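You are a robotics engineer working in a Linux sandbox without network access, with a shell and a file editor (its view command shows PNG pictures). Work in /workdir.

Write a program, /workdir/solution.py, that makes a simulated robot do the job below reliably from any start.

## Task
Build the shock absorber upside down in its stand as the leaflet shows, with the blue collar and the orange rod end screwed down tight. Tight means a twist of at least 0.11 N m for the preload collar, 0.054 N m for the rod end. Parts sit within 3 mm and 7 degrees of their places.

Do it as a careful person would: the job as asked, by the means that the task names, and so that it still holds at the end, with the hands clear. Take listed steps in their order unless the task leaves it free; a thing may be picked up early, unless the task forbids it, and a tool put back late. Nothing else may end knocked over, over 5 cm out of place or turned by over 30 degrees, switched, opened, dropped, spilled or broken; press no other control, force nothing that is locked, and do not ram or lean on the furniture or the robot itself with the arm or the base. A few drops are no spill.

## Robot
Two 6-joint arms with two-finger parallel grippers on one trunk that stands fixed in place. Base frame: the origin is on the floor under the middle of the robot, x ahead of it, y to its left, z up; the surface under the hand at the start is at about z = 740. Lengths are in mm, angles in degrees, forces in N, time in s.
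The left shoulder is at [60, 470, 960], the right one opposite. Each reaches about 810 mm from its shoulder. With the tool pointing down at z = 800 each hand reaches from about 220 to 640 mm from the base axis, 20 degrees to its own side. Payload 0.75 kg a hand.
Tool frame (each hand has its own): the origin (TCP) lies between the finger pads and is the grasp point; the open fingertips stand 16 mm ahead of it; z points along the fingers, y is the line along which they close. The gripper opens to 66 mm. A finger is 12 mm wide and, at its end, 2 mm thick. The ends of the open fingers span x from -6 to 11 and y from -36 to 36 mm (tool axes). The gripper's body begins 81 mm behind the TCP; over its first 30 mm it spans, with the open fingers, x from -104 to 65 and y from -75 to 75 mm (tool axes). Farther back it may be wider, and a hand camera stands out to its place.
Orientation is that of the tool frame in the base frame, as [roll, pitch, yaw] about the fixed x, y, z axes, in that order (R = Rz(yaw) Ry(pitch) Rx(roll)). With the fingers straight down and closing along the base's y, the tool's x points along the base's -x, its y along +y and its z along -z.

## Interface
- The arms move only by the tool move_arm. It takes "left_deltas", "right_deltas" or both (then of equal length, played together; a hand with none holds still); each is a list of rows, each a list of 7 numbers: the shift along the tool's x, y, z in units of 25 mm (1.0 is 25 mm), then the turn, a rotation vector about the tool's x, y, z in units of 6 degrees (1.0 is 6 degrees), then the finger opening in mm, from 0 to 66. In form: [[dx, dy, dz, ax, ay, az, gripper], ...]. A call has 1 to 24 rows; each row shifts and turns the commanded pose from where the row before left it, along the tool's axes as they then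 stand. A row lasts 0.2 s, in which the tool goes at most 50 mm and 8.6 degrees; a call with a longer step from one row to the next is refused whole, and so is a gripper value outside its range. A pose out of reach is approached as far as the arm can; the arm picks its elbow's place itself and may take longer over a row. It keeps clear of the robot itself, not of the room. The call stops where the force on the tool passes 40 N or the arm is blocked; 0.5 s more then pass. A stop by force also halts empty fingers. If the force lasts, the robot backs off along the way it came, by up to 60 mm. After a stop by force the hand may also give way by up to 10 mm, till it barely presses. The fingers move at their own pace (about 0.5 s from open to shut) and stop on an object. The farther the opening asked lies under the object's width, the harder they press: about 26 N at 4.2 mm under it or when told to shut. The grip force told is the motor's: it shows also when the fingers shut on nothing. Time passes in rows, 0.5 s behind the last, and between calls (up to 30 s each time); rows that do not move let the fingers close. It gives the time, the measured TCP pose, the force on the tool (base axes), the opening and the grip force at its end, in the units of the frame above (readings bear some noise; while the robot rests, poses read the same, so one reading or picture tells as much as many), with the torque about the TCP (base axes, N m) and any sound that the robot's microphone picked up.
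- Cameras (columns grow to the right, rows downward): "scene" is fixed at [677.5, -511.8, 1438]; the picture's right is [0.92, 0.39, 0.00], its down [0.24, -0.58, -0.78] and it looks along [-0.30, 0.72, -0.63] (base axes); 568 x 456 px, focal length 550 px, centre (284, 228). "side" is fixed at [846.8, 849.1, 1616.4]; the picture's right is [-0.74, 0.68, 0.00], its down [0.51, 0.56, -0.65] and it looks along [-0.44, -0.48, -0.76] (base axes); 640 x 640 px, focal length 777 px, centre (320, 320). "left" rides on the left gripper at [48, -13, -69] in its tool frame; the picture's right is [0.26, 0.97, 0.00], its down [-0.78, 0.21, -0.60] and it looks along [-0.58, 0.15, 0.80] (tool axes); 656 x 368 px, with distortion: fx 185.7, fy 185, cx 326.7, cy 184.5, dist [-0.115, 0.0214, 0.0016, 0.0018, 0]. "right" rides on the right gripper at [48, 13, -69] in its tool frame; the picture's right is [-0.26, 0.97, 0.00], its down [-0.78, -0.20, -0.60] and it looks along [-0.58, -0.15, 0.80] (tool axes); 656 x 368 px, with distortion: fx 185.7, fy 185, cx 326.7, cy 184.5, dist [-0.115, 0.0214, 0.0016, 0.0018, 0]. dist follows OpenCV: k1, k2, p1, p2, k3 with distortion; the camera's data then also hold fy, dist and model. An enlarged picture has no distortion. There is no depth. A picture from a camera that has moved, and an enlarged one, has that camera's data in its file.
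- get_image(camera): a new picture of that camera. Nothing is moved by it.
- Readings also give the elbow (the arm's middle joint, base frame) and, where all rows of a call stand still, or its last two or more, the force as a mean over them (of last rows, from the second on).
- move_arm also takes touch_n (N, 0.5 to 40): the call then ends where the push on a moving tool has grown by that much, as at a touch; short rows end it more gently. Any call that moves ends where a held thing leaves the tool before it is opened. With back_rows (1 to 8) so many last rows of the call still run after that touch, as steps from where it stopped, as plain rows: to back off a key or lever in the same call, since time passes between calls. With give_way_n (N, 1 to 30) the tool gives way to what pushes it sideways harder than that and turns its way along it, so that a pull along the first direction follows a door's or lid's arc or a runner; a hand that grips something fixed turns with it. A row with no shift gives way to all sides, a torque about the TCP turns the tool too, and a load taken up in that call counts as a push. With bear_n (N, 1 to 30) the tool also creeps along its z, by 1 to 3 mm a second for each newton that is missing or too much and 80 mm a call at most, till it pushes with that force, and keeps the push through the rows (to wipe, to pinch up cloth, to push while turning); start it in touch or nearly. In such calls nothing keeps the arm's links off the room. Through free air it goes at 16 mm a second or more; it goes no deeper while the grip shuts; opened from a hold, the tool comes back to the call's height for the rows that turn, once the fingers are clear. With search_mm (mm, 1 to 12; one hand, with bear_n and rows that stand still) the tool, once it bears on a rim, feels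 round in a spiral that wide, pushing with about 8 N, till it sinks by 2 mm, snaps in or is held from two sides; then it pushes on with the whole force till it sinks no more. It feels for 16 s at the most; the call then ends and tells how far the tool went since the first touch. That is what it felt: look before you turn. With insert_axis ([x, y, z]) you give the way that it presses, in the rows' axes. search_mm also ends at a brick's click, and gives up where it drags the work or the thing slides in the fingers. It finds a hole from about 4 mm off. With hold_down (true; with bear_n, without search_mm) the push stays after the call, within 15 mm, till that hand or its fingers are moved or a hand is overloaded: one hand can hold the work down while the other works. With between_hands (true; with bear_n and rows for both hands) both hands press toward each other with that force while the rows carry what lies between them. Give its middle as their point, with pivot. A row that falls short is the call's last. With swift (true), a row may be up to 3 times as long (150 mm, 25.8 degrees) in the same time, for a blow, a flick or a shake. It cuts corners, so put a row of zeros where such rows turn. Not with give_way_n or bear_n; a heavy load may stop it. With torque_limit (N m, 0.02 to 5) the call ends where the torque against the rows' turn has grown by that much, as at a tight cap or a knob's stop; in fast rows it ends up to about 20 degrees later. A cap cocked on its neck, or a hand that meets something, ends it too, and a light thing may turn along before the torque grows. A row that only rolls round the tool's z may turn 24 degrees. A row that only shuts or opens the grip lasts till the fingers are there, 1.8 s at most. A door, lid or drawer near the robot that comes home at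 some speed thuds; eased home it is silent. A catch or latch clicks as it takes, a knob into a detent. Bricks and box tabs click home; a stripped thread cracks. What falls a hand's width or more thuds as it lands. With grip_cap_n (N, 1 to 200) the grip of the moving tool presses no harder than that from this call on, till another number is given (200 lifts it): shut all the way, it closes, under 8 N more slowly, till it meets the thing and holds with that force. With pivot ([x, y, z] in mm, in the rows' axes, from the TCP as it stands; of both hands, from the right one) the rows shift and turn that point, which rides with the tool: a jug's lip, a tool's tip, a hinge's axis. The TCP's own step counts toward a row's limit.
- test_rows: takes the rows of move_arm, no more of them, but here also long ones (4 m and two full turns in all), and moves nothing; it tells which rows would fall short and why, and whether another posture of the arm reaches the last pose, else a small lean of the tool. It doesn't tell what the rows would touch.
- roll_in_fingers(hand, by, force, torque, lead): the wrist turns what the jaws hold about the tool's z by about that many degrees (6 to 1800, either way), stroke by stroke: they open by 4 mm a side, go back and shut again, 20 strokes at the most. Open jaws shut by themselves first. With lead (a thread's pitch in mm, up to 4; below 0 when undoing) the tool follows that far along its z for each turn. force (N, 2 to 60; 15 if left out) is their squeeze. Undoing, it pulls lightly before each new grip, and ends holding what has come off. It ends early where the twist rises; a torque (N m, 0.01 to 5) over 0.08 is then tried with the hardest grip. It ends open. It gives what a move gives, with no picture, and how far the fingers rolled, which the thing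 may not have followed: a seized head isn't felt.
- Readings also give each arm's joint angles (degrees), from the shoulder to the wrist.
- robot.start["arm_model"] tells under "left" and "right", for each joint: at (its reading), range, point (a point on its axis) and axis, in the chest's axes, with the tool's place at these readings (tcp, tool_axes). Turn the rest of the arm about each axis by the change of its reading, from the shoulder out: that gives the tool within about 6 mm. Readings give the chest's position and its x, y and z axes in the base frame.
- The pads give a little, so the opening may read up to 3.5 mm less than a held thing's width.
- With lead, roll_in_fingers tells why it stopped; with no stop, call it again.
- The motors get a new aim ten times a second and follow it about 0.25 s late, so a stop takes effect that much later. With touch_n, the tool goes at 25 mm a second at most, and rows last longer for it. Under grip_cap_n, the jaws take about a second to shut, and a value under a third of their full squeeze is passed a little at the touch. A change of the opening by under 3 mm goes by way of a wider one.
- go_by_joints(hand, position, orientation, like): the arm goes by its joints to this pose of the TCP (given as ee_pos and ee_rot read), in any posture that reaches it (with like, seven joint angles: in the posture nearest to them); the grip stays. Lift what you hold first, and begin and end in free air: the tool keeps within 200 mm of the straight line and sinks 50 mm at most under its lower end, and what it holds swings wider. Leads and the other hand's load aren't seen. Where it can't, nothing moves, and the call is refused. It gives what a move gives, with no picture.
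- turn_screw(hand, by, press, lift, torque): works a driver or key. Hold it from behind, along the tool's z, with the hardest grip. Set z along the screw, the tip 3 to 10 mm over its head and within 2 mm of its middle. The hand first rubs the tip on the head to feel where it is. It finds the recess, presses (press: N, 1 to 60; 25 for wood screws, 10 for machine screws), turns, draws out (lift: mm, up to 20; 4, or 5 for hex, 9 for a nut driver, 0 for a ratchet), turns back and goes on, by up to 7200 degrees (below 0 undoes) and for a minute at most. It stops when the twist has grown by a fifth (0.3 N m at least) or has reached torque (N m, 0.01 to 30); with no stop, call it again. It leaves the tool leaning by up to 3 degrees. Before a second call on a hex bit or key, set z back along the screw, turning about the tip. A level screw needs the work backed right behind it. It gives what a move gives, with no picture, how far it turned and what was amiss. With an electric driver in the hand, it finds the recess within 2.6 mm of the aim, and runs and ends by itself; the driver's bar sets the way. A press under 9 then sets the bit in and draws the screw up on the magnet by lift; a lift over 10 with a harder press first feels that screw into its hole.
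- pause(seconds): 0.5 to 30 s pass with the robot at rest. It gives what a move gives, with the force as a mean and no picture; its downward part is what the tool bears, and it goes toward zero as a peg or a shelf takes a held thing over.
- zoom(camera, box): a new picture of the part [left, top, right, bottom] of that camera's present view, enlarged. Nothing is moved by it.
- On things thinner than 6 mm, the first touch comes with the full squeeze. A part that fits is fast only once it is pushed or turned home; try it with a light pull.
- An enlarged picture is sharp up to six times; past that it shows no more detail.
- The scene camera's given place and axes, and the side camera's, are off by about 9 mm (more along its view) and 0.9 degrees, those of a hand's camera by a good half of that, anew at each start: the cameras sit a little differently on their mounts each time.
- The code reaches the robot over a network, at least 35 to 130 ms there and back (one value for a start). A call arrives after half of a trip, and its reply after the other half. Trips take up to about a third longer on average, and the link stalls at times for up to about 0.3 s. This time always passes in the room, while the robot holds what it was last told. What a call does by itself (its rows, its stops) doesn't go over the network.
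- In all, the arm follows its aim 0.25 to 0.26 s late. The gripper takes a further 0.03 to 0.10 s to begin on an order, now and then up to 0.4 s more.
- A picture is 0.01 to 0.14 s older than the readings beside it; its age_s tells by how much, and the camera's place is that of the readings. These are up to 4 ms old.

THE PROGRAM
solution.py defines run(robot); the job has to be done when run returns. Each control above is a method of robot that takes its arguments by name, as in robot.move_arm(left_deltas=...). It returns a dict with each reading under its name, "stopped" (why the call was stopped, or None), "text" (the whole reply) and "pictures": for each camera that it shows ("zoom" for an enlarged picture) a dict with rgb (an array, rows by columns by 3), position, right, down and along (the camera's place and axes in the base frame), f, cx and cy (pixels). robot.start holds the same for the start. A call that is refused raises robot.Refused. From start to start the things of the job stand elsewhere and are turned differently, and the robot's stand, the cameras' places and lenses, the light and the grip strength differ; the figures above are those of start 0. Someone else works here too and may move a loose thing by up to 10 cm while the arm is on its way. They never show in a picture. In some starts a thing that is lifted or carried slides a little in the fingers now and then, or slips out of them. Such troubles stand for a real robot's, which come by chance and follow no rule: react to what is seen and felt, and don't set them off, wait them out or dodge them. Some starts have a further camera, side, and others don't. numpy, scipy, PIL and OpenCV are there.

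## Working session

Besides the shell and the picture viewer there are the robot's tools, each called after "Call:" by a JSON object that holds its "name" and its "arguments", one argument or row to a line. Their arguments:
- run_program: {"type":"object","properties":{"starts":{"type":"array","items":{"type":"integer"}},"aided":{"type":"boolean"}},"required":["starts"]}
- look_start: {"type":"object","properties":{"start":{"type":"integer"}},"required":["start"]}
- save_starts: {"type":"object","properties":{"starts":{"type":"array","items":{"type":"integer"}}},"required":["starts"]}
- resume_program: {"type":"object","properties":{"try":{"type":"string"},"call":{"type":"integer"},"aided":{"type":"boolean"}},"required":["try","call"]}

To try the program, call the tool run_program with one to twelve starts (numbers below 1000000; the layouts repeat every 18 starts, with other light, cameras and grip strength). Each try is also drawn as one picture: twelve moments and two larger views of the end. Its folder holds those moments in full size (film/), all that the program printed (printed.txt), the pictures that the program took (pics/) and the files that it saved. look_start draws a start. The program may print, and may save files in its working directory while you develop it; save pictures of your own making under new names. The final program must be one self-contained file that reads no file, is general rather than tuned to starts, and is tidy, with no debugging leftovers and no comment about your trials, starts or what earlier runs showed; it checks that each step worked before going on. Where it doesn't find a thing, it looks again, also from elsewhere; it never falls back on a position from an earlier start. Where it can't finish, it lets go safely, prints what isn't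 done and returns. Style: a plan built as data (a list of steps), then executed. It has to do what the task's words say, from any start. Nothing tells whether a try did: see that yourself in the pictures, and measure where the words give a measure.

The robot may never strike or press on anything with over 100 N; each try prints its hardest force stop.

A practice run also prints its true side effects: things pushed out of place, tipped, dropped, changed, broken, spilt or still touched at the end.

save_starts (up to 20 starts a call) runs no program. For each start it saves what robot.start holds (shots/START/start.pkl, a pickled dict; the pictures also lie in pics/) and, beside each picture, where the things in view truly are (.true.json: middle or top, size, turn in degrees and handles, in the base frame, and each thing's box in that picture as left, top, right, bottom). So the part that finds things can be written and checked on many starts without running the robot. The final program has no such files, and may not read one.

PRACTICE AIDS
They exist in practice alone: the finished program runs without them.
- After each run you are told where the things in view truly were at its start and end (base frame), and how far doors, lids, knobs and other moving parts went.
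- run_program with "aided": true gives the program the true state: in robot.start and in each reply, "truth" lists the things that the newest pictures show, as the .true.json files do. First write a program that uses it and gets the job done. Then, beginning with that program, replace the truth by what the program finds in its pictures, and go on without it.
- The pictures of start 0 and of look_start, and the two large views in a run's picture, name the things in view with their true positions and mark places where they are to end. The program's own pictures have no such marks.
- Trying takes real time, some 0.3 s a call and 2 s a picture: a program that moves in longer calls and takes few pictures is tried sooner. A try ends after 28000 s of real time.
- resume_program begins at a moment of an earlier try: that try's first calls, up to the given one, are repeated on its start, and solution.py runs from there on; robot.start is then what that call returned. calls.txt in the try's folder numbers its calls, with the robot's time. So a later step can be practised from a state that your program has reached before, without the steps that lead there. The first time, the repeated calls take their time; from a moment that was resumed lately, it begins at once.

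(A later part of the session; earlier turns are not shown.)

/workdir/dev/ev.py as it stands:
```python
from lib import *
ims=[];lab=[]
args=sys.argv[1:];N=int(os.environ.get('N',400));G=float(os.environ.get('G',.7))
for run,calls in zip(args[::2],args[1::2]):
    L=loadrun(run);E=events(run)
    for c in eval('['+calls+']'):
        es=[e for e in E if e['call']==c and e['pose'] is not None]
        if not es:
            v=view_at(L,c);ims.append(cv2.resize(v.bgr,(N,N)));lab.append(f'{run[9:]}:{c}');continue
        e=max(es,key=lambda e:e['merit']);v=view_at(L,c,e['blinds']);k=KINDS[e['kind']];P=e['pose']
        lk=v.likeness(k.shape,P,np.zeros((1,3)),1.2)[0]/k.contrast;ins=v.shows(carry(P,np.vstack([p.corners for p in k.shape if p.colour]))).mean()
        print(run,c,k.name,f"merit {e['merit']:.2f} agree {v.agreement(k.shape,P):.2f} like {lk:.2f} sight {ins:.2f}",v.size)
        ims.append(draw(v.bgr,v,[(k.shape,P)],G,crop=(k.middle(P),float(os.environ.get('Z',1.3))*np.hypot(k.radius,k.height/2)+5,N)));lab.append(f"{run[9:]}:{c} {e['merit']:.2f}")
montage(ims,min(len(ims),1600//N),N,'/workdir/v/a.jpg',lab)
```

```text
truly, at the end (base frame, mm): shock stand middle [412.0, 110.0, 755.0], turned 106.0 degrees; shock body middle [412.0, 110.0, 813.0], turned -75.0 degrees; bump stop middle [412.0, 110.0, 832.0], turned 24.0 degrees; coil spring middle [412.0, 110.0, 821.0], turned 127.0 degrees; spring seat middle [412.0, 110.0, 855.0], turned 120.0 degrees; preload collar middle [412.0, 110.0, 785.0], turned 93.0 degrees; rod end middle [350.0, 68.0, 918.0], turned 91.0 degrees; shock parts holder middle [448.0, -132.0, 751.0], turned -87.0 degrees; spare hood middle [611.0, 101.0, 744.0], turned -77.0 degrees; lamp board jig middle [585.0, -60.0, 749.0], turned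 -90.0 degrees; left tow shackle middle [372.0, -610.0, 827.0], turned to 0.0 degrees (shut 0.0, open 100.0); spare tailgate middle [593.0, 264.0, 745.0], turned -101.0 degrees; throttle lever middle [590.0, -171.0, 796.0], slid to -0.0 (shut -22.0, open 22.0); temperature dial middle [462.0, -552.0, 816.0], turned to 0.0 degrees (shut 0.0, open 240.0); print support scrap middle [658.0, -32.0, 747.0], turned -60.0 degrees; right tow shackle middle [428.0, -610.0, 827.0], turned to 0.0 degrees (shut 0.0, open 100.0)
truly, parts that move: throttle lever slides from -22 (shut) to 22 (open) mm: -0 at the start, -0 to -0 on the way, -0 at the end; transmitter power switch turns from -12 (shut) to 12 (open) degrees: -12 at the start, -12 to -12 on the way, -12 at the end; steering wheel turns from -35 (shut) to 35 (open) degrees: -0 at the start, -0 to -0 on the way, -0 at the end; temperature dial turns from 0 (shut) to 240 (open) degrees: 0 at the start, 0 to 0 on the way, 0 at the end; left tow shackle turns from 0 (shut) to 100 (open) degrees: 0 at the start, 0 to 0 on the way, 0 at the end; soldering station switch turns from -12 (shut) to 12 (open) degrees: -12 at the start, -12 to -12 on the way, -12 at the end; right tow shackle turns from 0 (shut) to 100 (open) degrees: 0 at the start, 0 to 0 on the way, 0 at the end; tie rod slides from -8 (shut) to 8 (open) mm: 0 at the start, 0 to 0 on the way, 0 at the end
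put the rod end on: the rod end cannot be set down as it is held
put the rod end on: the rod end cannot be set down as it is held
put the rod end on: the rod end cannot be set down as it is held
put the rod end on: the rod end cannot be set down as it is held
put the rod end on: the rod end cannot be set down as it is held
put the rod end on: the rod end cannot be set down as it is held
put down what is held: the rod end cannot be set down as it is held
put down what is held: the rod end cannot be set down as it is held
Traceback (most recent call last):
  File "solution.py", line 1889, in run
    try: _run(LOG)
         ~~~~^^^^^
  File "solution.py", line 1802, in run
    perform(robot, job, last_step)
    ~~~~~~~^^^^^^^^^^^^^^^^^^^^^^^
  File "solution.py", line 1883, in perform
    say(f'STEP {step.what}  t={LOG.t:.0f} real={time.time() - T0:.0f} cpu={time.process_time():.0f}'); r = _perform(robot, job, step)
                                                                                                           ~~~~~~~~^^^^^^^^^^^^^^^^^^
  File "solution.py", line 1790, in perform
    step.action(job, *step.arguments)
    ~~~~~~~~~~~^^^^^^^^^^^^^^^^^^^^^^
  File "solution.py", line 1291, in withdraw
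    self.park(arm)
    ~~~~~~~~~^^^^^
  File "solution.py", line 1278, in park
    arm.follow(self.bench.route(arm, goal))
    ~~~~~~~~~~^^^^^^^^^^^^^^^^^^^^^^^^^^^^^
  File "solution.py", line 755, in follow
    stopped = self._send(commands + commands[-1:] * 2)
  File "solution.py", line 1851, in g
    r = f(self, *a, **k); x = after and after(self, r, *a)
  File "solution.py", line 737, in _send
    reply = self.robot.move_arm(**{self.hand + "_deltas": rows[first:first + 24].tolist()}, **options)
  File "solution.py", line 1821, in f
    if time.time() - T0 > LIMIT or len(TROUBLES) > MOST: raise SystemError('dev limit')
                                                         ^^^^^^^^^^^^^^^^^^^^^^^^^^^^^^
SystemError: dev limit

start 88: the program ran to its end; ended at 1274 s after 819 calls; force stops 0; side effects: none; picture: runs/027_start88/film.png
truly, at the start (base frame, mm): shock stand middle [381.0, 127.0, 755.0], turned 166.0 degrees; shock body middle [471.0, 0.0, 804.0], turned -86.0 degrees; bump stop middle [362.0, -57.0, 745.0], turned -129.0 degrees; coil spring middle [494.0, -101.0, 778.0], turned 42.0 degrees; spring seat middle [475.0, -198.0, 746.0], turned 152.0 degrees; preload collar middle [491.0, -285.0, 744.0], turned 36.0 degrees; rod end middle [335.0, -170.0, 753.0], turned -102.0 degrees; shock parts holder middle [443.0, -52.0, 751.0], turned -86.0 degrees; lamp board jig middle [585.0, -10.0, 749.0], turned -90.0 degrees; steering wheel middle [596.0, -205.0, 789.0], turned to -0.0 degrees (shut -35.0, open 35.0); transmitter power switch middle [578.0, -158.0, 780.0], turned to -12.0 degrees (shut -12.0, open 12.0); throttle lever middle [590.0, -121.0, 796.0], slid to -0.0 (shut -22.0, open 22.0); spare hood middle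 [611.0, 150.0, 744.0], turned -77.0 degrees; temperature dial middle [462.0, -502.0, 816.0], turned to 0.0 degrees (shut 0.0, open 240.0); transmitter battery middle [613.0, -155.0, 786.0], turned -86.0 degrees; soldering station switch middle [444.0, -454.0, 762.0], turned to -12.0 degrees (shut -12.0, open 12.0)
truly, at the end (base frame, mm): shock stand middle [380.0, 128.0, 755.0], turned 160.0 degrees; shock body middle [380.0, 128.0, 813.0], turned -24.0 degrees; bump stop middle [380.0, 128.0, 832.0], turned -130.0 degrees; coil spring middle [380.0, 128.0, 821.0], turned 75.0 degrees; spring seat middle [380.0, 128.0, 855.0], turned 121.0 degrees; preload collar middle [380.0, 128.0, 785.0], turned -12.0 degrees; rod end middle [380.0, 128.0, 875.0], turned -7.0 degrees; leaflet middle [386.0, 475.0, 873.0], turned -92.0 degrees; temperature dial middle [462.0, -502.0, 816.0], turned to 0.0 degrees (shut 0.0, open 240.0); soldering station switch middle [444.0, -454.0, 762.0], turned to -12.0 degrees (shut -12.0, open 12.0); sandpaper sheet middle [383.0, -496.0, 741.0], its own corners [[406.0, -444.0, 740.0], [327.0, -486.0, 740.0], [360.0, -548.0, 740.0], [439.0, -506.0, 740.0]], 100% lying open; soldering station middle [567.0, -500.0, 794.0], turned -90.0 degrees; left front truck wheel middle [304.0, -656.0, 793.0], turned to 0.0 degrees (shut 0.0, open 360.0); iron cord middle [534.0, -375.0, 748.0]
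truly, parts that move: steering wheel turns from -35 (shut) to 35 (open) degrees: -0 at the start, -0 to -0 on the way, -0 at the end; transmitter power switch turns from -12 (shut) to 12 (open) degrees: -12 at the start, -12 to -12 on the way, -12 at the end; throttle lever slides from -22 (shut) to 22 (open) mm: -0 at the start, -0 to -0 on the way, -0 at the end; temperature dial turns from 0 (shut) to 240 (open) degrees: 0 at the start, 0 to 0 on the way, 0 at the end; soldering station switch turns from -12 (shut) to 12 (open) degrees: -12 at the start, -12 to -12 on the way, -12 at the end; left tow shackle turns from 0 (shut) to 100 (open) degrees: 0 at the start, 0 to 0 on the way, 0 at the end; left front truck wheel turns from 0 (shut) to 360 (open) degrees: 0 at the start, 0 to 0 on the way, 0 at the end
put the rod end on: the rod end has moved
The shock absorber is built.

start 90: the program ran to its end; ended at 341 s after 154 calls; force stops 1, the hardest at 40 N; side effects: none; picture: runs/027_start90/film.png
truly, at the start (base frame, mm): shock stand middle [352.0, 237.0, 755.0], turned 163.0 degrees; shock body middle [413.0, 45.0, 804.0], turned -90.0 degrees; bump stop middle [320.0, -178.0, 745.0], turned -29.0 degrees; coil spring middle [398.0, 115.0, 772.0], turned -135.0 degrees; spring seat middle [316.0, 12.0, 749.0], turned -116.0 degrees; preload collar middle [299.0, 150.0, 744.0], turned 94.0 degrees; rod end middle [458.0, -77.0, 753.0], turned 86.0 degrees; shock parts holder middle [381.0, -5.0, 751.0], turned -90.0 degrees; throttle lever middle [540.0, -71.0, 796.0], slid to -0.0 (shut -22.0, open 22.0); transmitter power switch middle [528.0, -108.0, 780.0], turned to -12.0 degrees (shut -12.0, open 12.0); lamp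 board jig middle [535.0, 40.0, 749.0], turned -90.0 degrees; steering wheel middle [546.0, -155.0, 789.0], turned to -0.0 degrees (shut -35.0, open 35.0); spare hood middle [561.0, 201.0, 744.0], turned -77.0 degrees; transmitter battery middle [563.0, -105.0, 786.0], turned -86.0 degrees; radio transmitter middle [557.0, -114.0, 788.0], turned -86.0 degrees; print support scrap middle [608.0, 68.0, 747.0], turned -60.0 degrees
truly, at the end (base frame, mm): shock stand middle [352.0, 237.0, 755.0], turned 163.0 degrees; shock body middle [493.0, 37.0, 750.0], turned -174.0 degrees; bump stop middle [320.0, -178.0, 745.0], turned -29.0 degrees; coil spring middle [397.0, 115.0, 772.0], turned -138.0 degrees; spring seat middle [319.0, 9.0, 746.0], turned -127.0 degrees; preload collar middle [299.0, 150.0, 744.0], turned 94.0 degrees; rod end middle [466.0, -77.0, 753.0], turned 85.0 degrees; throttle lever middle [540.0, -71.0, 796.0], slid to -0.0 (shut -22.0, open 22.0); lamp board jig middle [536.0, 40.0, 749.0], turned -90.0 degrees; shock parts holder middle [401.0, -26.0, 751.0], turned -90.0 degrees; transmitter power switch middle [528.0, -108.0, 780.0], turned to -12.0 degrees (shut -12.0, open 12.0); transmitter battery middle [563.0, -105.0, 786.0], turned -86.0 degrees; lamp lead middle [601.0, 3.0, 744.0]; print support scrap middle [608.0, 68.0, 747.0], turned -60.0 degrees; radio transmitter middle [557.0, -114.0, 788.0], turned -86.0 degrees; steering wheel middle [546.0, -155.0, 789.0], turned to -0.0 degrees (shut -35.0, open 35.0)
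truly, parts that move: throttle lever slides from -22 (shut) to 22 (open) mm: -0 at the start, -0 to -0 on the way, -0 at the end; transmitter power switch turns from -12 (shut) to 12 (open) degrees: -12 at the start, -12 to -12 on the way, -12 at the end; steering wheel turns from -35 (shut) to 35 (open) degrees: -0 at the start, -0 to -0 on the way, -0 at the end; temperature dial turns from 0 (shut) to 240 (open) degrees: 0 at the start, 0 to 0 on the way, 0 at the end; left tow shackle turns from 0 (shut) to 100 (open) degrees: 0 at the start, 0 to 0 on the way, 0 at the end; right tow shackle turns from 0 (shut) to 100 (open) degrees: 0 at the start, 0 to 0 on the way, 0 at the end; soldering station switch turns from -12 (shut) to 12 (open) degrees: -12 at the start, -12 to -12 on the way, -12 at the end; left front truck wheel turns from 0 (shut) to 360 (open) degrees: 0 at the start, 0 to 0 on the way, 0 at the end
put the shock body into the stand: fake drop
put the shock body into the stand: the left arm was stopped: stopped in row 15 (left hand): the force on the tool passed its limit at 40 N (the readings are from after the stop); the commanded pose is now the measured one
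Traceback (most recent call last):
  File "solution.py", line 1889, in run
    try: _run(LOG)
         ~~~~^^^^^
  File "solution.py", line 1800, in run
    if not perform(robot, job, step):
           ~~~~~~~^^^^^^^^^^^^^^^^^^
  File "solution.py", line 1883, in perform
    say(f'STEP {step.what}  t={LOG.t:.0f} real={time.time() - T0:.0f} cpu={time.process_time():.0f}'); r = _perform(robot, job, step)
                                                                                                           ~~~~~~~~^^^^^^^^^^^^^^^^^^
  File "solution.py", line 1790, in perform
    step.action(job, *step.arguments)
    ~~~~~~~~~~~^^^^^^^^^^^^^^^^^^^^^^
  File "solution.py", line 1684, in mount
    grasp = self.take(kind)
  File "solution.py", line 1501, in take
    grasp = self.approach(kind)
  File "solution.py", line 1470, in approach
    grasp = self.choose_grasp(kind)
  File "solution.py", line 1851, in g
    r = f(self, *a, **k); x = after and after(self, r, *a)
  File "solution.py", line 1461, in choose_grasp
    grasp = bench.grasp(arm, kind, bench.resting_costs, least_lean, most_lean)
  File "solution.py", line 1179, in grasp
    costs += placing_costs(arm, kind, grips if kind is BODY and not least_lean else grips[:1])[1].min(0)
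             ~~~~~~~~~~~~~^^^^^^^^^^^^^^^^^^^^^^^^^^^^^^^^^^^^^^^^^^^^^^^^^^^^^^^^^^^^^^^^^^^^
  File "solution.py", line 1158, in resting_costs
    above = arm.strain(arm.linkage.angles(hovering(down, 50)))
  File "solution.py", line 710, in strain
    cost += 4 * (norm(origin(poses - snag)) < 50) * (norm(rotation_vector(poses @ inverse(snag))) < 25)
                                                          ~~~~~~~~~~~~~~~^^^^^^^^^^^^^^^^^^^^^^^
  File "solution.py", line 60, in rotation_vector
    return Rotation.from_matrix(pose[..., :3, :3]).as_rotvec(degrees=True)
           ~~~~~~~~~~~~~~~~~~~~^^^^^^^^^^^^^^^^^^^
  File "scipy/spatial/transform/_rotation.pyx", line 1128, in scipy.spatial.transform._rotation.Rotation.from_matrix
ValueError: Expected `matrix` to have shape (3, 3) or (N, 3, 3), got (96, 1, 3, 3)

start 104: the program ran to its end; ended at 1712 s after 1025 calls; force stops 0; side effects: none; picture: runs/027_start104/film.png
truly, at the start (base frame, mm): shock stand middle [341.0, 84.0, 755.0], turned -82.0 degrees; shock body middle [403.0, -114.0, 804.0], turned -94.0 degrees; bump stop middle [263.0, 14.0, 745.0], turned 31.0 degrees; coil spring middle [412.0, -329.0, 772.0], turned -99.0 degrees; spring seat middle [350.0, -57.0, 746.0], turned -142.0 degrees; preload collar middle [251.0, -195.0, 744.0], turned -1.0 degrees; rod end middle [450.0, -20.0, 753.0], turned 143.0 degrees; shock parts holder middle [367.0, -162.0, 751.0], turned -94.0 degrees; throttle lever middle [540.0, -221.0, 796.0], slid to -0.0 (shut -22.0, open 22.0); transmitter power switch middle [528.0, -258.0, 780.0], turned to -12.0 degrees (shut -12.0, open 12.0); lamp board jig middle [535.0, -110.0, 749.0], turned -90.0 degrees; transmitter battery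 middle [563.0, -255.0, 786.0], turned -86.0 degrees; steering wheel middle [546.0, -305.0, 789.0], turned to -0.0 degrees (shut -35.0, open 35.0); radio transmitter middle [557.0, -264.0, 788.0], turned -86.0 degrees; leaflet middle [366.0, 366.0, 873.0], turned -91.0 degrees; lamp lead middle [600.0, -147.0, 744.0]
truly, at the end (base frame, mm): shock stand middle [341.0, 40.0, 755.0], turned -94.0 degrees; shock body middle [341.0, 40.0, 813.0], turned 83.0 degrees; bump stop middle [341.0, 40.0, 832.0], turned 23.0 degrees; coil spring middle [342.0, 40.0, 821.0], turned -29.0 degrees; spring seat middle [341.0, 40.0, 855.0], turned -83.0 degrees; preload collar middle [341.0, 40.0, 785.0], turned -112.0 degrees; rod end middle [341.0, 40.0, 875.0], turned 73.0 degrees; leaflet middle [366.0, 366.0, 873.0], turned -91.0 degrees; temperature dial middle [412.0, -602.0, 816.0], turned to 0.0 degrees (shut 0.0, open 240.0); left tow shackle middle [322.0, -660.0, 827.0], turned to 0.0 degrees (shut 0.0, open 100.0); soldering station switch middle [394.0, -554.0, 762.0], turned to -12.0 degrees (shut -12.0, open 12.0); right tow shackle middle [378.0, -660.0, 827.0], turned to 0.0 degrees (shut 0.0, open 100.0); soldering station middle [517.0, -599.0, 794.0], turned -90.0 degrees; steering wheel middle [546.0, -305.0, 789.0], turned to -0.0 degrees (shut -35.0, open 35.0); iron cord middle [484.0, -475.0, 748.0]; sandpaper sheet middle [333.0, -596.0, 741.0], its own corners [[356.0, -544.0, 740.0], [277.0, -586.0, 740.0], [310.0, -648.0, 740.0], [389.0, -606.0, 740.0]], 100% lying open
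truly, parts that move: throttle lever slides from -22 (shut) to 22 (open) mm: -0 at the start, -0 to -0 on the way, -0 at the end; transmitter power switch turns from -12 (shut) to 12 (open) degrees: -12 at the start, -12 to -12 on the way, -12 at the end; steering wheel turns from -35 (shut) to 35 (open) degrees: -0 at the start, -0 to -0 on the way, -0 at the end; temperature dial turns from 0 (shut) to 240 (open) degrees: 0 at the start, 0 to 0 on the way, 0 at the end; soldering station switch turns from -12 (shut) to 12 (open) degrees: -12 at the start, -12 to -12 on the way, -12 at the end; left tow shackle turns from 0 (shut) to 100 (open) degrees: 0 at the start, 0 to 0 on the way, 0 at the end; right tow shackle turns from 0 (shut) to 100 (open) degrees: 0 at the start, 0 to 0 on the way, 0 at the end
put the preload collar on: the preload collar is not where it was
put the preload collar on: fake drop
The shock absorber is built.
```

```bash
cd /workdir/dev; export OMP_NUM_THREADS=1 OPENBLAS_NUM_THREADS=1; python sum.py 027 | grep -v 'File\|~~\|  TROUBLE   \|TROUBLE  ' | uniq | cut -c1-170 | sed 's/\[.\[.*//' | head -70
```

```text
== 73 L1 real 2193 grip 22 cpu=139 [' [-1.   0.   0.5  4.   2.6  3.4] [-0.3 -0.5  0.8  1.8  1.7  0.5]']
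    preload collar short by -1.0 785.0 stand 159.0 gap 29.1 -155:-0.03/1 -149:0.12/15 -142:0.32/15 -141:0.56/15
    rod end short by 0.0 51:0.03/5 58:0.03/5 66:0.05/7 74:0.10/6 77:0.09/2 80:0.12/11 83:0.12/5 86:0.18/5 89:0.19/2
    MOVED bump stop 426 [413.0, 170.0, 745.0] -> 427 [363.0, 142.0, 745.0] 0
== 78 L6 real 1486 grip 34 step) [' [-1.4  0.2  0.2  2.3 -2.3 -0.6] [ 0.3  0.   0.5 -1.6  0.2  3.3]']
    473    !! FAKE DROP rod end [428.3   1.9 823.7]
    475 TROUBLE put the rod end on: fake drop
    531 TROUBLE put the rod end on: the fingers missed the rod end
    531 TROUBLE Traceback (most recent call last):
    531 TROUBLE ValueError: Expected `matrix` to have shape (3, 3) or (N, 3, 3), got (144, 1, 3, 3)
    preload collar short by -1.0 785.0 stand -81.0 gap 30.1 -91:-0.02/-0 -85:0.24/13 -82:0.24/11 -80:0.43/13
    MOVED rod end 473 [432.0, 6.0, 810.0] -> 474 [406.0, -26.0, 754.0] 82
== 79 L7 real 1980 grip 34 cpu=145 [' [-0.1 -0.1  0.2  0.7 -0.8 -2.4] [-0.5  0.2 -0.4  1.9 -0.6 -3.1]']
    312    !! FAKE DROP bump stop [503.7  75.7 929.1]
    313    !! heard: thud
    314 TROUBLE put the bump stop on: fake drop
    preload collar short by 0.0 -53:0.19/18 -50:0.18/16 -47:0.24/17 -44:0.27/18 -41:0.25/17 -38:0.24/17 -35:0.25/17 -33:0.30/16 -30:0.35/15
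    rod end short by 0.0 103:0.09/6 106:0.05/8 114:0.12/9 117:0.09/8 120:0.07/9 128:0.10/8 130:0.16/10 133:0.23/4 135:0.33/13
    MOVED bump stop 312 [505.0, 75.0, 915.0] -> 313 [537.0, 17.0, 747.0] 90
== 81 L9 real 2187 grip 33 cpu=155 [' [ 0.4 -0.2  0.3 -0.2  1.3 -0.9] [-0.1  0.6 -1.1 -0.4  1.5 -3.8]']
    516 TROUBLE put the spring seat on: the spring seat is not where it was
    preload collar short by -1.0 -155:0.01/2 -150:0.29/9 -147:0.27/15 -142:0.03/14 -135:0.21/14 -133:0.27/12 -129:0.25/15 -127:0.30/14 -124:0.42/14
    rod end short by -2.0 48:0.01/7 56:0.04/10 63:0.10/4 66:0.09/8 69:0.13/5 73:0.11/8 75:0.14/7 78:0.16/9 80:0.37/12
    MOVED spring seat 513 [348.0, 13.0, 746.0] -> 514 [378.0, 91.0, 746.0] 0
== 82 L10 real 944 grip 34 step) [' [ 0.3 -0.1  0.1  0.2  2.6  6.8] [-1.1 -0.8  1.3  3.2  1.  -0.3]']
    306 TROUBLE put the bump stop on: the bump stop cannot be set down as it is held
    307 TROUBLE put the bump stop on: the bump stop cannot be set down as it is held
    307 TROUBLE put down what is held: the bump stop cannot be set down as it is held
    307 TROUBLE Traceback (most recent call last):
    307 TROUBLE SystemError: dev limit
    preload collar short by 0.0 stand -178.0 gap 30.1 -138:0.03/-2 -131:-0.00/13 -124:0.11/12 -116:0.32/11 -114:0.34/17
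== 84 L12 real 1813 grip 34 cpu=116 [' [ 0.9 -0.1  0.  -2.4  1.7  0.1] [ 2.1 -0.2  1.  -4.2 -1.   2.2]']
    394    !! FAKE DROP spring seat [422.5 -17.8 917.5]
    395    !! heard: thud
    396 TROUBLE put the spring seat on: fake drop
    preload collar short by -1.0 z 786.0 stand -173.0 gap 30.1 -159:0.01/0 -154:0.33/16 -151:0.39/15
    rod end short by -1.0 121:0.08/8 123:0.13/7 127:0.13/7 130:0.13/6 133:0.16/8 135:0.12/9 139:0.11/10 141:0.25/7 143:0.35/7
    MOVED spring seat 394 [426.0, -18.0, 905.0] -> 395 [427.0, -18.0, 752.0] 0
== 85 L13 real 1554 grip 25 cpu=218 [' [ 0.3 -0.2 -0.1 -2.5 -1.5 -0.6] [-0.3  0.   0.1 -1.2  1.5  0. ]']
    482 TROUBLE put the bump stop on: no hand can get at the bump stop
    482 TROUBLE Not done: put the bump stop on; put the coil spring on; put the spring seat on; put the rod end on; 
    preload collar short by 0.0 -58:0.13/14 -50:0.17/15 -47:0.19/15 -45:0.20/14 -41:0.21/17 -38:0.23/15 -35:0.18/15 -33:0.29/13 -31:0.43/14
    MOVED preload collar 165 [322.0, -131.0, 744.0] -> 166 [335.0, -60.0, 744.0] 0
    MOVED shock body 422 [445.0, 41.0, 813.0] -> 423 [441.0, 113.0, 761.0] 110
    MOVED preload collar 422 [446.0, 41.0, 785.0] -> 423 [444.0, 87.0, 770.0] 110
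    MOVED bump stop 448 [448.0, 39.0, 832.0] -> 449 [380.0, 35.0, 746.0] 90
== 87 L15 real 2040 grip 23 step) [' [ 0.8 -0.5  0.8 -2.2  0.   2.7] [-0.2 -0.5  0.7  0.3  0.4 -4.8]']
    666 TROUBLE put the rod end on: the rod end cannot be set down as it is held
    752 TROUBLE put the rod end on: the rod end cannot be set down as it is held
    754 TROUBLE put the rod end on: the rod end cannot be set down as it is held
    754 TROUBLE put down what is held: the rod end cannot be set down as it is held
    754 TROUBLE Traceback (most recent call last):
    754 TROUBLE SystemError: dev limit
    preload collar short by -1.0 108.0 gap 27.3 -156:-0.04/0 -150:0.03/11 -142:0.09/13 -135:0.25/17 -132:0.30/19 -130:0.37/19
== 88 L16 real 2052 grip 34 cpu=138 [' [-0.9  0.1  0.2  3.7 -0.3  0.8] [-0.8  0.1 -0.3  2.6 -0.8 -5.9]']
    614 TROUBLE put the rod end on: the rod end has moved
    preload collar short by 0.0 z 785.0 stand 164.0 gap 30.3 -144:0.04/0 -139:0.26/12 -136:0.39/12
    rod end short by -1.0 96:0.05/3 104:0.01/9 112:-0.02/12 120:0.02/11 128:0.03/11 135:0.11/11 139:0.09/8 142:0.12/14 144:0.27/8
== 89 L17 real 1949 grip 25 cpu=128 [' [-0.4 -0.2  0.3 -1.4 -4.1  1. ] [-0.2 -1.2  2.  -1.2 -1.5 -2.5]']
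    preload collar short by 2.0 -172.0 gap 28.6 -134:0.02/-1 -128:0.09/14 -120:0.19/15 -117:0.17/17 -115:0.35/15 -112:0.36/15
    rod end short by -1.0 1:0.03/8 9:0.02/6 17:0.03/8 24:0.05/4 32:0.05/9 40:0.16/7 43:0.09/8 46:0.22/8 48:0.31/9
== 90 L0 real 783 grip 33 step) [' [-1.7  0.4 -0.2  2.3 -1.   1.3] [-0.9  0.3  0.2  0.4  0.9 -2. ]']
    109    !! FAKE DROP shock body [412.1 107.5 913.1]
    111 TROUBLE put the shock body into the stand: fake drop
    153    !! stops so far: 1, the hardest at 40 N / stopped in row 15 (left hand): the force on the tool passed its limit at 40 N (the readings are from after the stop);
    153 TROUBLE put the shock body into the stand: the left arm was stopped: stopped in row 15 (left hand): the forc
    154    !! stops so far: 1, the hardest at 40 N
    154 TROUBLE Traceback (most recent call last):
    154 TROUBLE ValueError: Expected `matrix` to have shape (3, 3) or (N, 3, 3), got (96, 1, 3, 3)
    MOVED shock body 109 [413.0, 113.0, 911.0] -> 110 [484.0, 40.0, 754.0] 87
```

```bash
cd /workdir; awk '/STEP screw the pre/,/STEP put the coil/' runs/027_start85/trace.txt | grep -v 'see stand\|settle\|travel' | cut -c1-230 | head -64
```

```text
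 216 STEP screw the preload collar tight  t=386 real=760 cpu=70
 223       see preload collar 0.66 [445.3  37.  789.1] y101.1 t0.1 | err [ 3.3 -6.   1.1] y-107 t0
 226       grip left 0 -> 30.5
 230     wind False 0 rel 10.0 z 787.0 stand 102.0 gap 30.2 -159:-0.02/0 -50:-0.01/4 60:0.07/8 160:0.06/7
 237       see preload collar 0.62 [445.7  37.4 788.3] y101.1 t0.1 | err [ 3.7 -5.6  1.3] y-70 t0
 244       grip left 0 -> 31.0
 249     wind False 320 rel 47.0 z 788.0 stand 99.0 gap 30.5 -159:0.01/-1 -50:0.05/0 60:0.03/1 161:0.01/0
 253       see preload collar 0.52 [449.   35.3 787.4] y98.4 t0.4 | err [ 3.  -5.7  1.4] y-34 t0
 255       grip left 0 -> 31.0
 259     wind False 640 rel 89.0 z 786.0 stand 99.0 gap 31.0 -159:0.03/0 -50:0.03/7 59:0.03/5 160:0.05/1
 263       see preload collar 0.52 [449.   35.3 786.4] y98.3 t0.6 | err [ 3.  -5.7  1.4] y6 t0
 265       grip left 0 -> 30.0
 290     wind True 960 rel -29.0 z 785.0 stand 98.0 gap 30.2 -159:0.02/-0 -89:0.04/4 -81:0.02/16 -73:0.05/16 -66:0.08/16 -58:0.13/14 -50:0.17/15 -47:0.19/15 -45:0.20/14 -41:0.21/17 -38:0.23/15 -35:0.18/15 -33:0.29/13 -31:0.43/14
 293 STEP put the bump stop on  t=472 real=918 cpu=72
 293     grasp bump stop 14.1 right direct=False lean 5 q [ 23. -48.  97.  -4.  36.  35.]
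 299       see bump stop 0.86 [ 445.  -318.4  745.1] y4.7 t0.3 | err [-4.  -5.4  0.1] y44 t0
 299     grasp bump stop 14.1 right direct=False lean 5 q [ 22. -48.  97.  -3.  36.  26.]
 302       see bump stop 0.92 [ 445.2 -317.9  745.6] y132.9 t0.1 | err [-3.8 -4.9  0.6] y44 t0
 307       see bump stop 0.92 [ 445.2 -318.1  745.4] y134.3 t0.1 | err [-3.8 -5.1  0.4] y44 t0
 308       grip right 0 -> 13.0
 309       see bump stop 0.91 [ 445.8 -318.1  745.5] y133.6 t0.2 | err [-3.2 -5.1 -0.5] y44 t0
 309       in hand [ 3.2 -0.1 12.1] axis [-4.6 -0.2] gap 13.0
 309       trim right -0.1
 311       see bump stop 0.79 [ 447.8 -316.6  781. ] y133.5 t0.7 | err [-3.2 -5.6 -0. ] y44 t0
 311       in hand [ 3.4 -0.1 11.8] axis [-3.8 -0.2] gap 13.0
 311   set_down bump stop
 314       see bump stop 0.61 [287.5  38.6 766.3] y-149.8 t0.9 | err [ 1.5 -1.4 -1.7] y120 t1
 314       in hand [ 1.5 -1.2 14.8] axis [-2.5 -0.3] gap 13.0
 319       lower to 739.5 True (-0.6,1.6,10.9|2) (-1.0,0.7,5.8|2) (-1.1,0.7,2.1|3) (-0.8,1.8,-0.5|3)
 321     grasp bump stop 1.9 left direct=True lean 10 q [-61. -29.  60.  -3.  68. -15.]
 327       see bump stop 0.93 [283.7  38.6 745.7] y0.0 t0.8 | err [ 2.7 -3.4  0.7] y120 t0
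 327     grasp bump stop 1.9 left direct=True lean 15 q [-57. -38.  79. -20.  46.  85.]
 331       see bump stop 0.93 [284.3  37.9 745.5] y-41.0 t0.3 | err [ 3.3 -4.1  0.5] y120 t0
 340       see bump stop 0.96 [284.5  38.2 745.9] y-40.4 t0.1 | err [ 3.5 -3.8  0.9] y120 t0
 341       grip left 0 -> 14.2
 342       see bump stop 0.15 [286.3  40.7 748.5] y-38.3 t2.4 | err [ 4.3 -2.3  0.5] y116 t21
 342       see bump stop 0.54 [285.2  39.5 749.1] y-38.2 t29.5 | err [ 3.2 -3.5  1.1] y116 t21
 342       see bump stop 0.55 [285.2  39.4 749. ] y-38.2 t29.7 | err [ 3.2 -3.6  1. ] y116 t21
 342       in hand [ 3.7 -0.5  7.7] axis [14.8 -0.3] gap 14.2
 342       trim left -1.8
 344       see bump stop 0.20 [284.2  40.9 780.3] y-38.2 t30.3 | err [ 3.2 -3.1 -0.7] y116 t22
 344       see bump stop 0.22 [282.7  39.  777.6] y-38.2 t47.3 | err [ 1.7 -5.  -3.4] y116 t22
 344       see bump stop 0.22 [282.6  38.9 777.7] y-38.2 t48.7 | err [ 1.6 -5.1 -3.3] y116 t22
 344       in hand [ 3.7 -0.5  7.7] axis [14.8 -0.3] gap 14.2
 344   insert bump stop
 348       see bump stop 0.52 [458.8  57.2 895.9] y157.7 t2.1 | err [ 2.8 -6.8 -0.1] y-34 t37
 348       see bump stop 0.54 [458.8  57.4 895.2] y157.7 t1.2 | err [ 2.8 -6.6 -0.8] y-34 t37
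 348       see bump stop 0.54 [458.7  57.4 895.4] y157.7 t2.0 | err [ 2.7 -6.6 -0.6] y-34 t37
 348       in hand [ 3.6 -0.2  7.6] axis [17.1 -0.4] gap 14.2
 350       shaft tip off [  0.7  -0.2 115. ] [449.2  34.2 812.1] y95.6 t0.4 | err [ 2.2 -6.8 -0.9] y-86 t0
 353       lower to 874.6 True (-1.3,0.2,3.5|2) (-0.1,0.3,-0.9|2)
 354       see bump stop 0.49 [449.   34.7 876.5] y155.7 t0.9 | err [ 3.  -6.3 -2.5] y-34 t40
 354       see bump stop 0.51 [449.   34.8 876.3] y155.7 t3.5 | err [ 3.  -6.2 -2.7] y-34 t40
 354       see bump stop 0.50 [449.   34.9 876. ] y155.7 t2.1 | err [ 3.  -6.1 -3. ] y-34 t40
 354       in hand [2.3 0.1 9.7] axis [16.6 -0.4] gap 14.2
 357       lower to 865.6 False (0.4,0.1,4.5|5) (-1.1,-0.8,4.1|9) (2.0,0.1,3.6|3)
 358       see bump stop 0.48 [448.8  36.3 873.7] y155.6 t2.9 | err [ 2.8 -5.7 -3.3] y-34 t39
 358       see bump stop 0.49 [449.1  36.8 873.4] y155.4 t28.6 | err [ 3.1 -5.2 -3.6] y-34 t39
 358       see bump stop 0.49 [449.2  36.7 873.8] y155.4 t28.3 | err [ 3.2 -5.3 -3.2] y-34 t39
 358       in hand [ 1.7  0.4 10.6] axis [14.8 -0.4] gap 14.2
 361       see bump stop 0.47 [459.5  55.6 894.6] y155.7 t2.4 | err [ 2.5 -5.4 -4.4] y-36 t38
 361       see bump stop 0.47 [459.4  55.8 893.9] y155.7 t7.2 | err [ 2.4 -5.2 -5.1] y-36 t38
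 361       see bump stop 0.47 [459.4  55.6 894.6] y155.7 t3.2 | err [ 2.4 -5.4 -4.4] y-36 t38
 361       in hand [ 1.2  0.6 11.4] axis [13.  -0.4] gap 14.2
```

```bash
cd /workdir; awk '$1>=327 && $1<=341' runs/027_start85/trace.txt | grep settle | cut -c1-250;  awk '$1>=362 && $1<=450' runs/027_start85/trace.txt | grep -v 'in hand\|shaft tip' | awk '!($2=="see" && $3=="bump" && seen[$1]++)' | cut -c1-200 | tail -42; cd dev; export OMP_NUM_THREADS=1; N=320 Z=1.6 python ev.py 027_start85 340,342,348,358,425 027_start82 301,303,306 > /dev/null; tail -22 ../runs/027_start82/trace.txt | head -0; awk '$1>=285 && $1<=307' ../runs/027_start82/trace.txt | cut -c1-200
```

```text
 332       settle [ 2.7  1.2 11.8] [ 0.4 -0.4  0.9] ang 0.2 F3
 339       settle [0.7 2.  4.4] [ 1.2 -3.2  1.5] [ 0.8 -1.6 -0.3] [ 0.6 -1.6 -0.3] [-1.   0.6 -0.1] [-0.8  0.7 -0.1] [-0.6  0.6 -0.1] ang 0.4 F9
 340       settle [-0.8  0.3 -0.7] ang 0.5 F0
 362       see stand 0.74 [449.3  33.8 754.6] y95.6 t0.0 | err [ 3.3 -7.2 -0.4] y96 t0
 370       lower to 874.6 True (-0.8,0.1,10.4|2) (0.4,0.4,2.1|3) (1.6,0.2,-4.2|2) (1.7,0.7,-7.1|1) (-1.4,-1.5,-7.0|2) (-0.1,-0.1,-7.2|-1)
 371       see bump stop 0.49 [449.5  33.9 872.8] y155.4 t0.8 | err [ 2.5 -5.1 -4.2] y-37 t36
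 373     travel left [461.  57. 904.] err [ 0.6  0.9 -2.7] q [ -42.  -31.   36.  -12.   82. -105.]
 374       see bump stop 0.48 [459.1  54.6 890.1] y155.5 t0.3 | err [ 3.1 -5.4 -3.9] y-37 t35
 375       see stand 0.74 [449.   33.7 754.5] y95.6 t0.0 | err [ 3.  -7.3 -0.5] y96 t0
 380       lower to 874.5 True (0.9,0.3,7.3|1) (-0.7,0.6,1.8|1) (0.4,0.7,-3.6|2)
 381       see bump stop 0.49 [448.4  35.6 876.3] y155.4 t1.0 | err [ 2.4 -5.4 -3.7] y-38 t35
 387       lower to 865.5 False (0.5,0.7,2.1|-0) (-0.7,-1.0,2.4|3) (0.7,0.2,1.9|1) (-0.1,-0.6,2.2|3) (-1.8,-1.3,1.6|11) (1.7,0.7,1.0|1)
 388       see bump stop 0.49 [448.3  37.1 871.9] y155.4 t1.1 | err [ 2.3 -4.9 -4.1] y-37 t35
 390     travel left [454.  59. 904.] err [1.8 0.2 3.3] q [ -43.  -36.   43.  -10.   76. -121.]
 391       see bump stop 0.47 [454.9  55.3 895.9] y170.8 t1.4 | err [ 2.9 -5.7 -4.1] y-22 t35
 392       see stand 0.75 [449.2  33.5 754.4] y95.6 t0.0 | err [ 3.2 -7.5 -0.6] y96 t0
 397       lower to 874.4 True (-1.1,0.6,8.1|2) (-0.5,-0.6,2.1|3) (0.2,-0.7,-3.0|2)
 398       see bump stop 0.51 [449.9  32.1 877.6] y170.7 t2.4 | err [ 2.9 -5.9 -3.4] y-21 t37
 404       lower to 865.4 False (0.2,-0.0,6.4|0) (0.2,0.2,4.1|7) (-1.3,-0.6,4.3|12) (1.3,0.9,4.0|5) (3.0,2.1,4.4|-0) (3.1,2.1,4.4|2)
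 405       see bump stop 0.52 [447.1  35.  875.4] y170.6 t3.8 | err [ 2.1 -6.  -2.6] y-22 t36
 407     travel left [454.  59. 903.] err [ 1.2 -0.7  1.3] q [ -43.  -35.   41.   -9.   78. -122.]
 408       see bump stop 0.52 [454.3  54.9 893.8] y170.6 t0.4 | err [ 2.3 -5.1 -3.2] y-23 t33
 409       see stand 0.76 [449.4  33.8 754.5] y95.6 t0.0 | err [ 3.4 -7.2 -0.5] y96 t0
 414       lower to 874.6 True (1.0,0.6,4.5|0) (2.2,1.5,-3.2|1) (0.7,0.3,-4.5|1)
 415       see bump stop 0.52 [447.6  35.  875.3] y170.6 t1.3 | err [ 2.6 -5.  -3.7] y-23 t33
 418       lower to 865.6 True (0.4,0.7,1.8|6) (0.3,0.7,1.4|4) (-0.3,0.1,-1.5|2)
 421       lower to 831.9 False (-1.9,-1.2,30.5|13) (1.1,0.3,30.5|7) (3.6,2.1,30.4|1)
 422       see bump stop 0.53 [445.6  37.7 867.3] y170.6 t0.9 | err [ 2.6 -5.3 -3.7] y-24 t32
 424     travel left [454.  59. 904.] err [ 0.3  0.7 -1.8] q [ -43.  -35.   41.   -8.   78. -122.]
 425       see bump stop 0.53 [453.4  56.3 891.1] y170.5 t0.6 | err [ 2.4 -5.7 -3.9] y-24 t32
 426       see stand 0.63 [449.3  33.6 754.6] y95.6 t0.0 | err [ 3.3 -7.4 -0.4] y96 t0
 433       lower to 874.6 True (0.3,-2.8,12.3|1) (0.3,-0.6,10.6|1) (1.4,1.0,4.3|2) (0.3,0.0,3.0|0) (-0.0,0.7,-0.5|2)
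 434       see bump stop 0.55 [449.8  33.5 879.3] y170.6 t0.5 | err [ 1.8 -5.5 -3.7] y-24 t32
 443       lower to 865.6 True (0.7,0.4,7.2|2) (0.8,-0.0,6.7|1) (0.6,0.2,6.5|2) (-1.2,-0.5,4.7|1) (0.7,0.7,2.4|1) (0.9,0.3,-2.7|2) (-0.1,-1.0,-4.9|1) (1.1,1.1,-5.3|-0) (-0.1,0.0,-5.4|2)
 446       lower to 831.9 True (1.0,1.3,17.2|1) (0.9,0.9,6.1|3) (0.8,0.5,-3.6|2)
 447       lower to 826.4 True (0.5,0.3,-3.3|2)
 448       see bump stop 0.51 [450.2  34.1 828.5] y170.5 t3.5 | err [ 2.2 -4.9 -3.5] y-25 t31
 448     leave bump stop rel -87.0 z 832.0 stand 96.0
 287     travel right [489. -85. 847.] err [-7.3  2.5 -7.2] q [ 43. -33.  51.   0.  63.  -2.]
 288       see bump stop 0.87 [500.5 -73.5 744.1] y-3.7 t0.9 | err [-5.5  2.5 -0.9] y117 t0
 288     grasp bump stop 9.6 right direct=False lean 10 q [ 42. -22.  45.   2.  57.  -9.]
 289     travel right [491. -85. 847.] err [ 1.8 -1.   1.9] q [ 41. -33.  49.   2.  64.  -9.]
 291       see bump stop 0.89 [500.  -73.6 745.5] y63.1 t0.2 | err [-6.   2.4  0.5] y117 t0
 293       settle [2.6 0.4 9.2] [-2.  -2.7 -1.6] [-1.3 -0.5 -2.2] ang 0.5 F2
 296       settle [-3.3 -1.2  2.1] [1.2 1.9 0.4] [ 0.3  0.3 -0.1] ang 0.4 F0
 297       see bump stop 0.96 [500.2 -73.5 745.6] y63.6 t0.5 | err [-5.8  2.5  0.6] y117 t0
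 299       settle [ 1.5  1.5 -0.1] [-1.1 -1.5 -0.4] [ 0.7 -0.5 -0.4] ang 0.9 F2
 300       grip right 0 -> 13.9
 301       see bump stop 0.50 [501.3 -74.2 747.6] y64.8 t4.9 | err [-5.7  2.8 -0.4] y113 t18
 301       see bump stop 0.59 [499.8 -75.4 750. ] y65.6 t18.7 | err [-7.2  1.6  2. ] y113 t18
 301       see bump stop 0.60 [499.6 -75.4 750.3] y65.6 t19.0 | err [-7.4  1.6  2.3] y113 t18
 301       in hand [ 4.2 -0.1  9.4] axis [-4.3 -0. ] gap 13.9
 301       trim right -1.2
 303       see bump stop 0.52 [502.8 -75.9 778.6] y64.8 t13.6 | err [-6.2  2.1 -0.4] y113 t18
 303       see bump stop 0.56 [502.  -76.4 779.8] y65.2 t17.9 | err [-7.   1.6  0.8] y113 t18
 303       see bump stop 0.57 [501.7 -76.5 780.2] y65.2 t18.4 | err [-7.3  1.5  1.2] y113 t18
 303       in hand [ 5.  -0.   8.2] axis [ 4.3 -0. ] gap 13.9
 303   set_down bump stop
 305     travel right [293.   2. 787.] err [-0.1 -1.7  6.2] q [ 58. -35.  66.  18.  57. -87.]
 306       see bump stop 0.05 [295.1  -1.7 782.3] y151.5 t19.5 | err [-5.9  1.3 -2.7] y-159 t19
 306       see bump stop 0.55 [297.8  -4.1 790.4] y154.7 t38.3 | err [-3.2 -1.1  5.4] y-159 t19
 306       see bump stop 0.54 [298.1  -4.1 790.5] y154.5 t37.5 | err [-2.9 -1.1  5.5] y-159 t19
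 306       in hand [ 9.4  1.5 -0.1] axis [21.5 -0.1] gap 13.9
 307   insert bump stop
 307   set_down bump stop
 307   insert bump stop
 307   set_down bump stop
 307   insert bump stop
 307   set_down bump stop
 307   insert bump stop
 307   set_down bump stop
 307   insert bump stop
 307   set_down bump stop
 307 STEP put down what is held  t=470 real=944 cpu=86
 307   set_down bump stop
 307   set_down bump stop
 307 STEP take the hands clear  t=470 real=944 cpu=86
```

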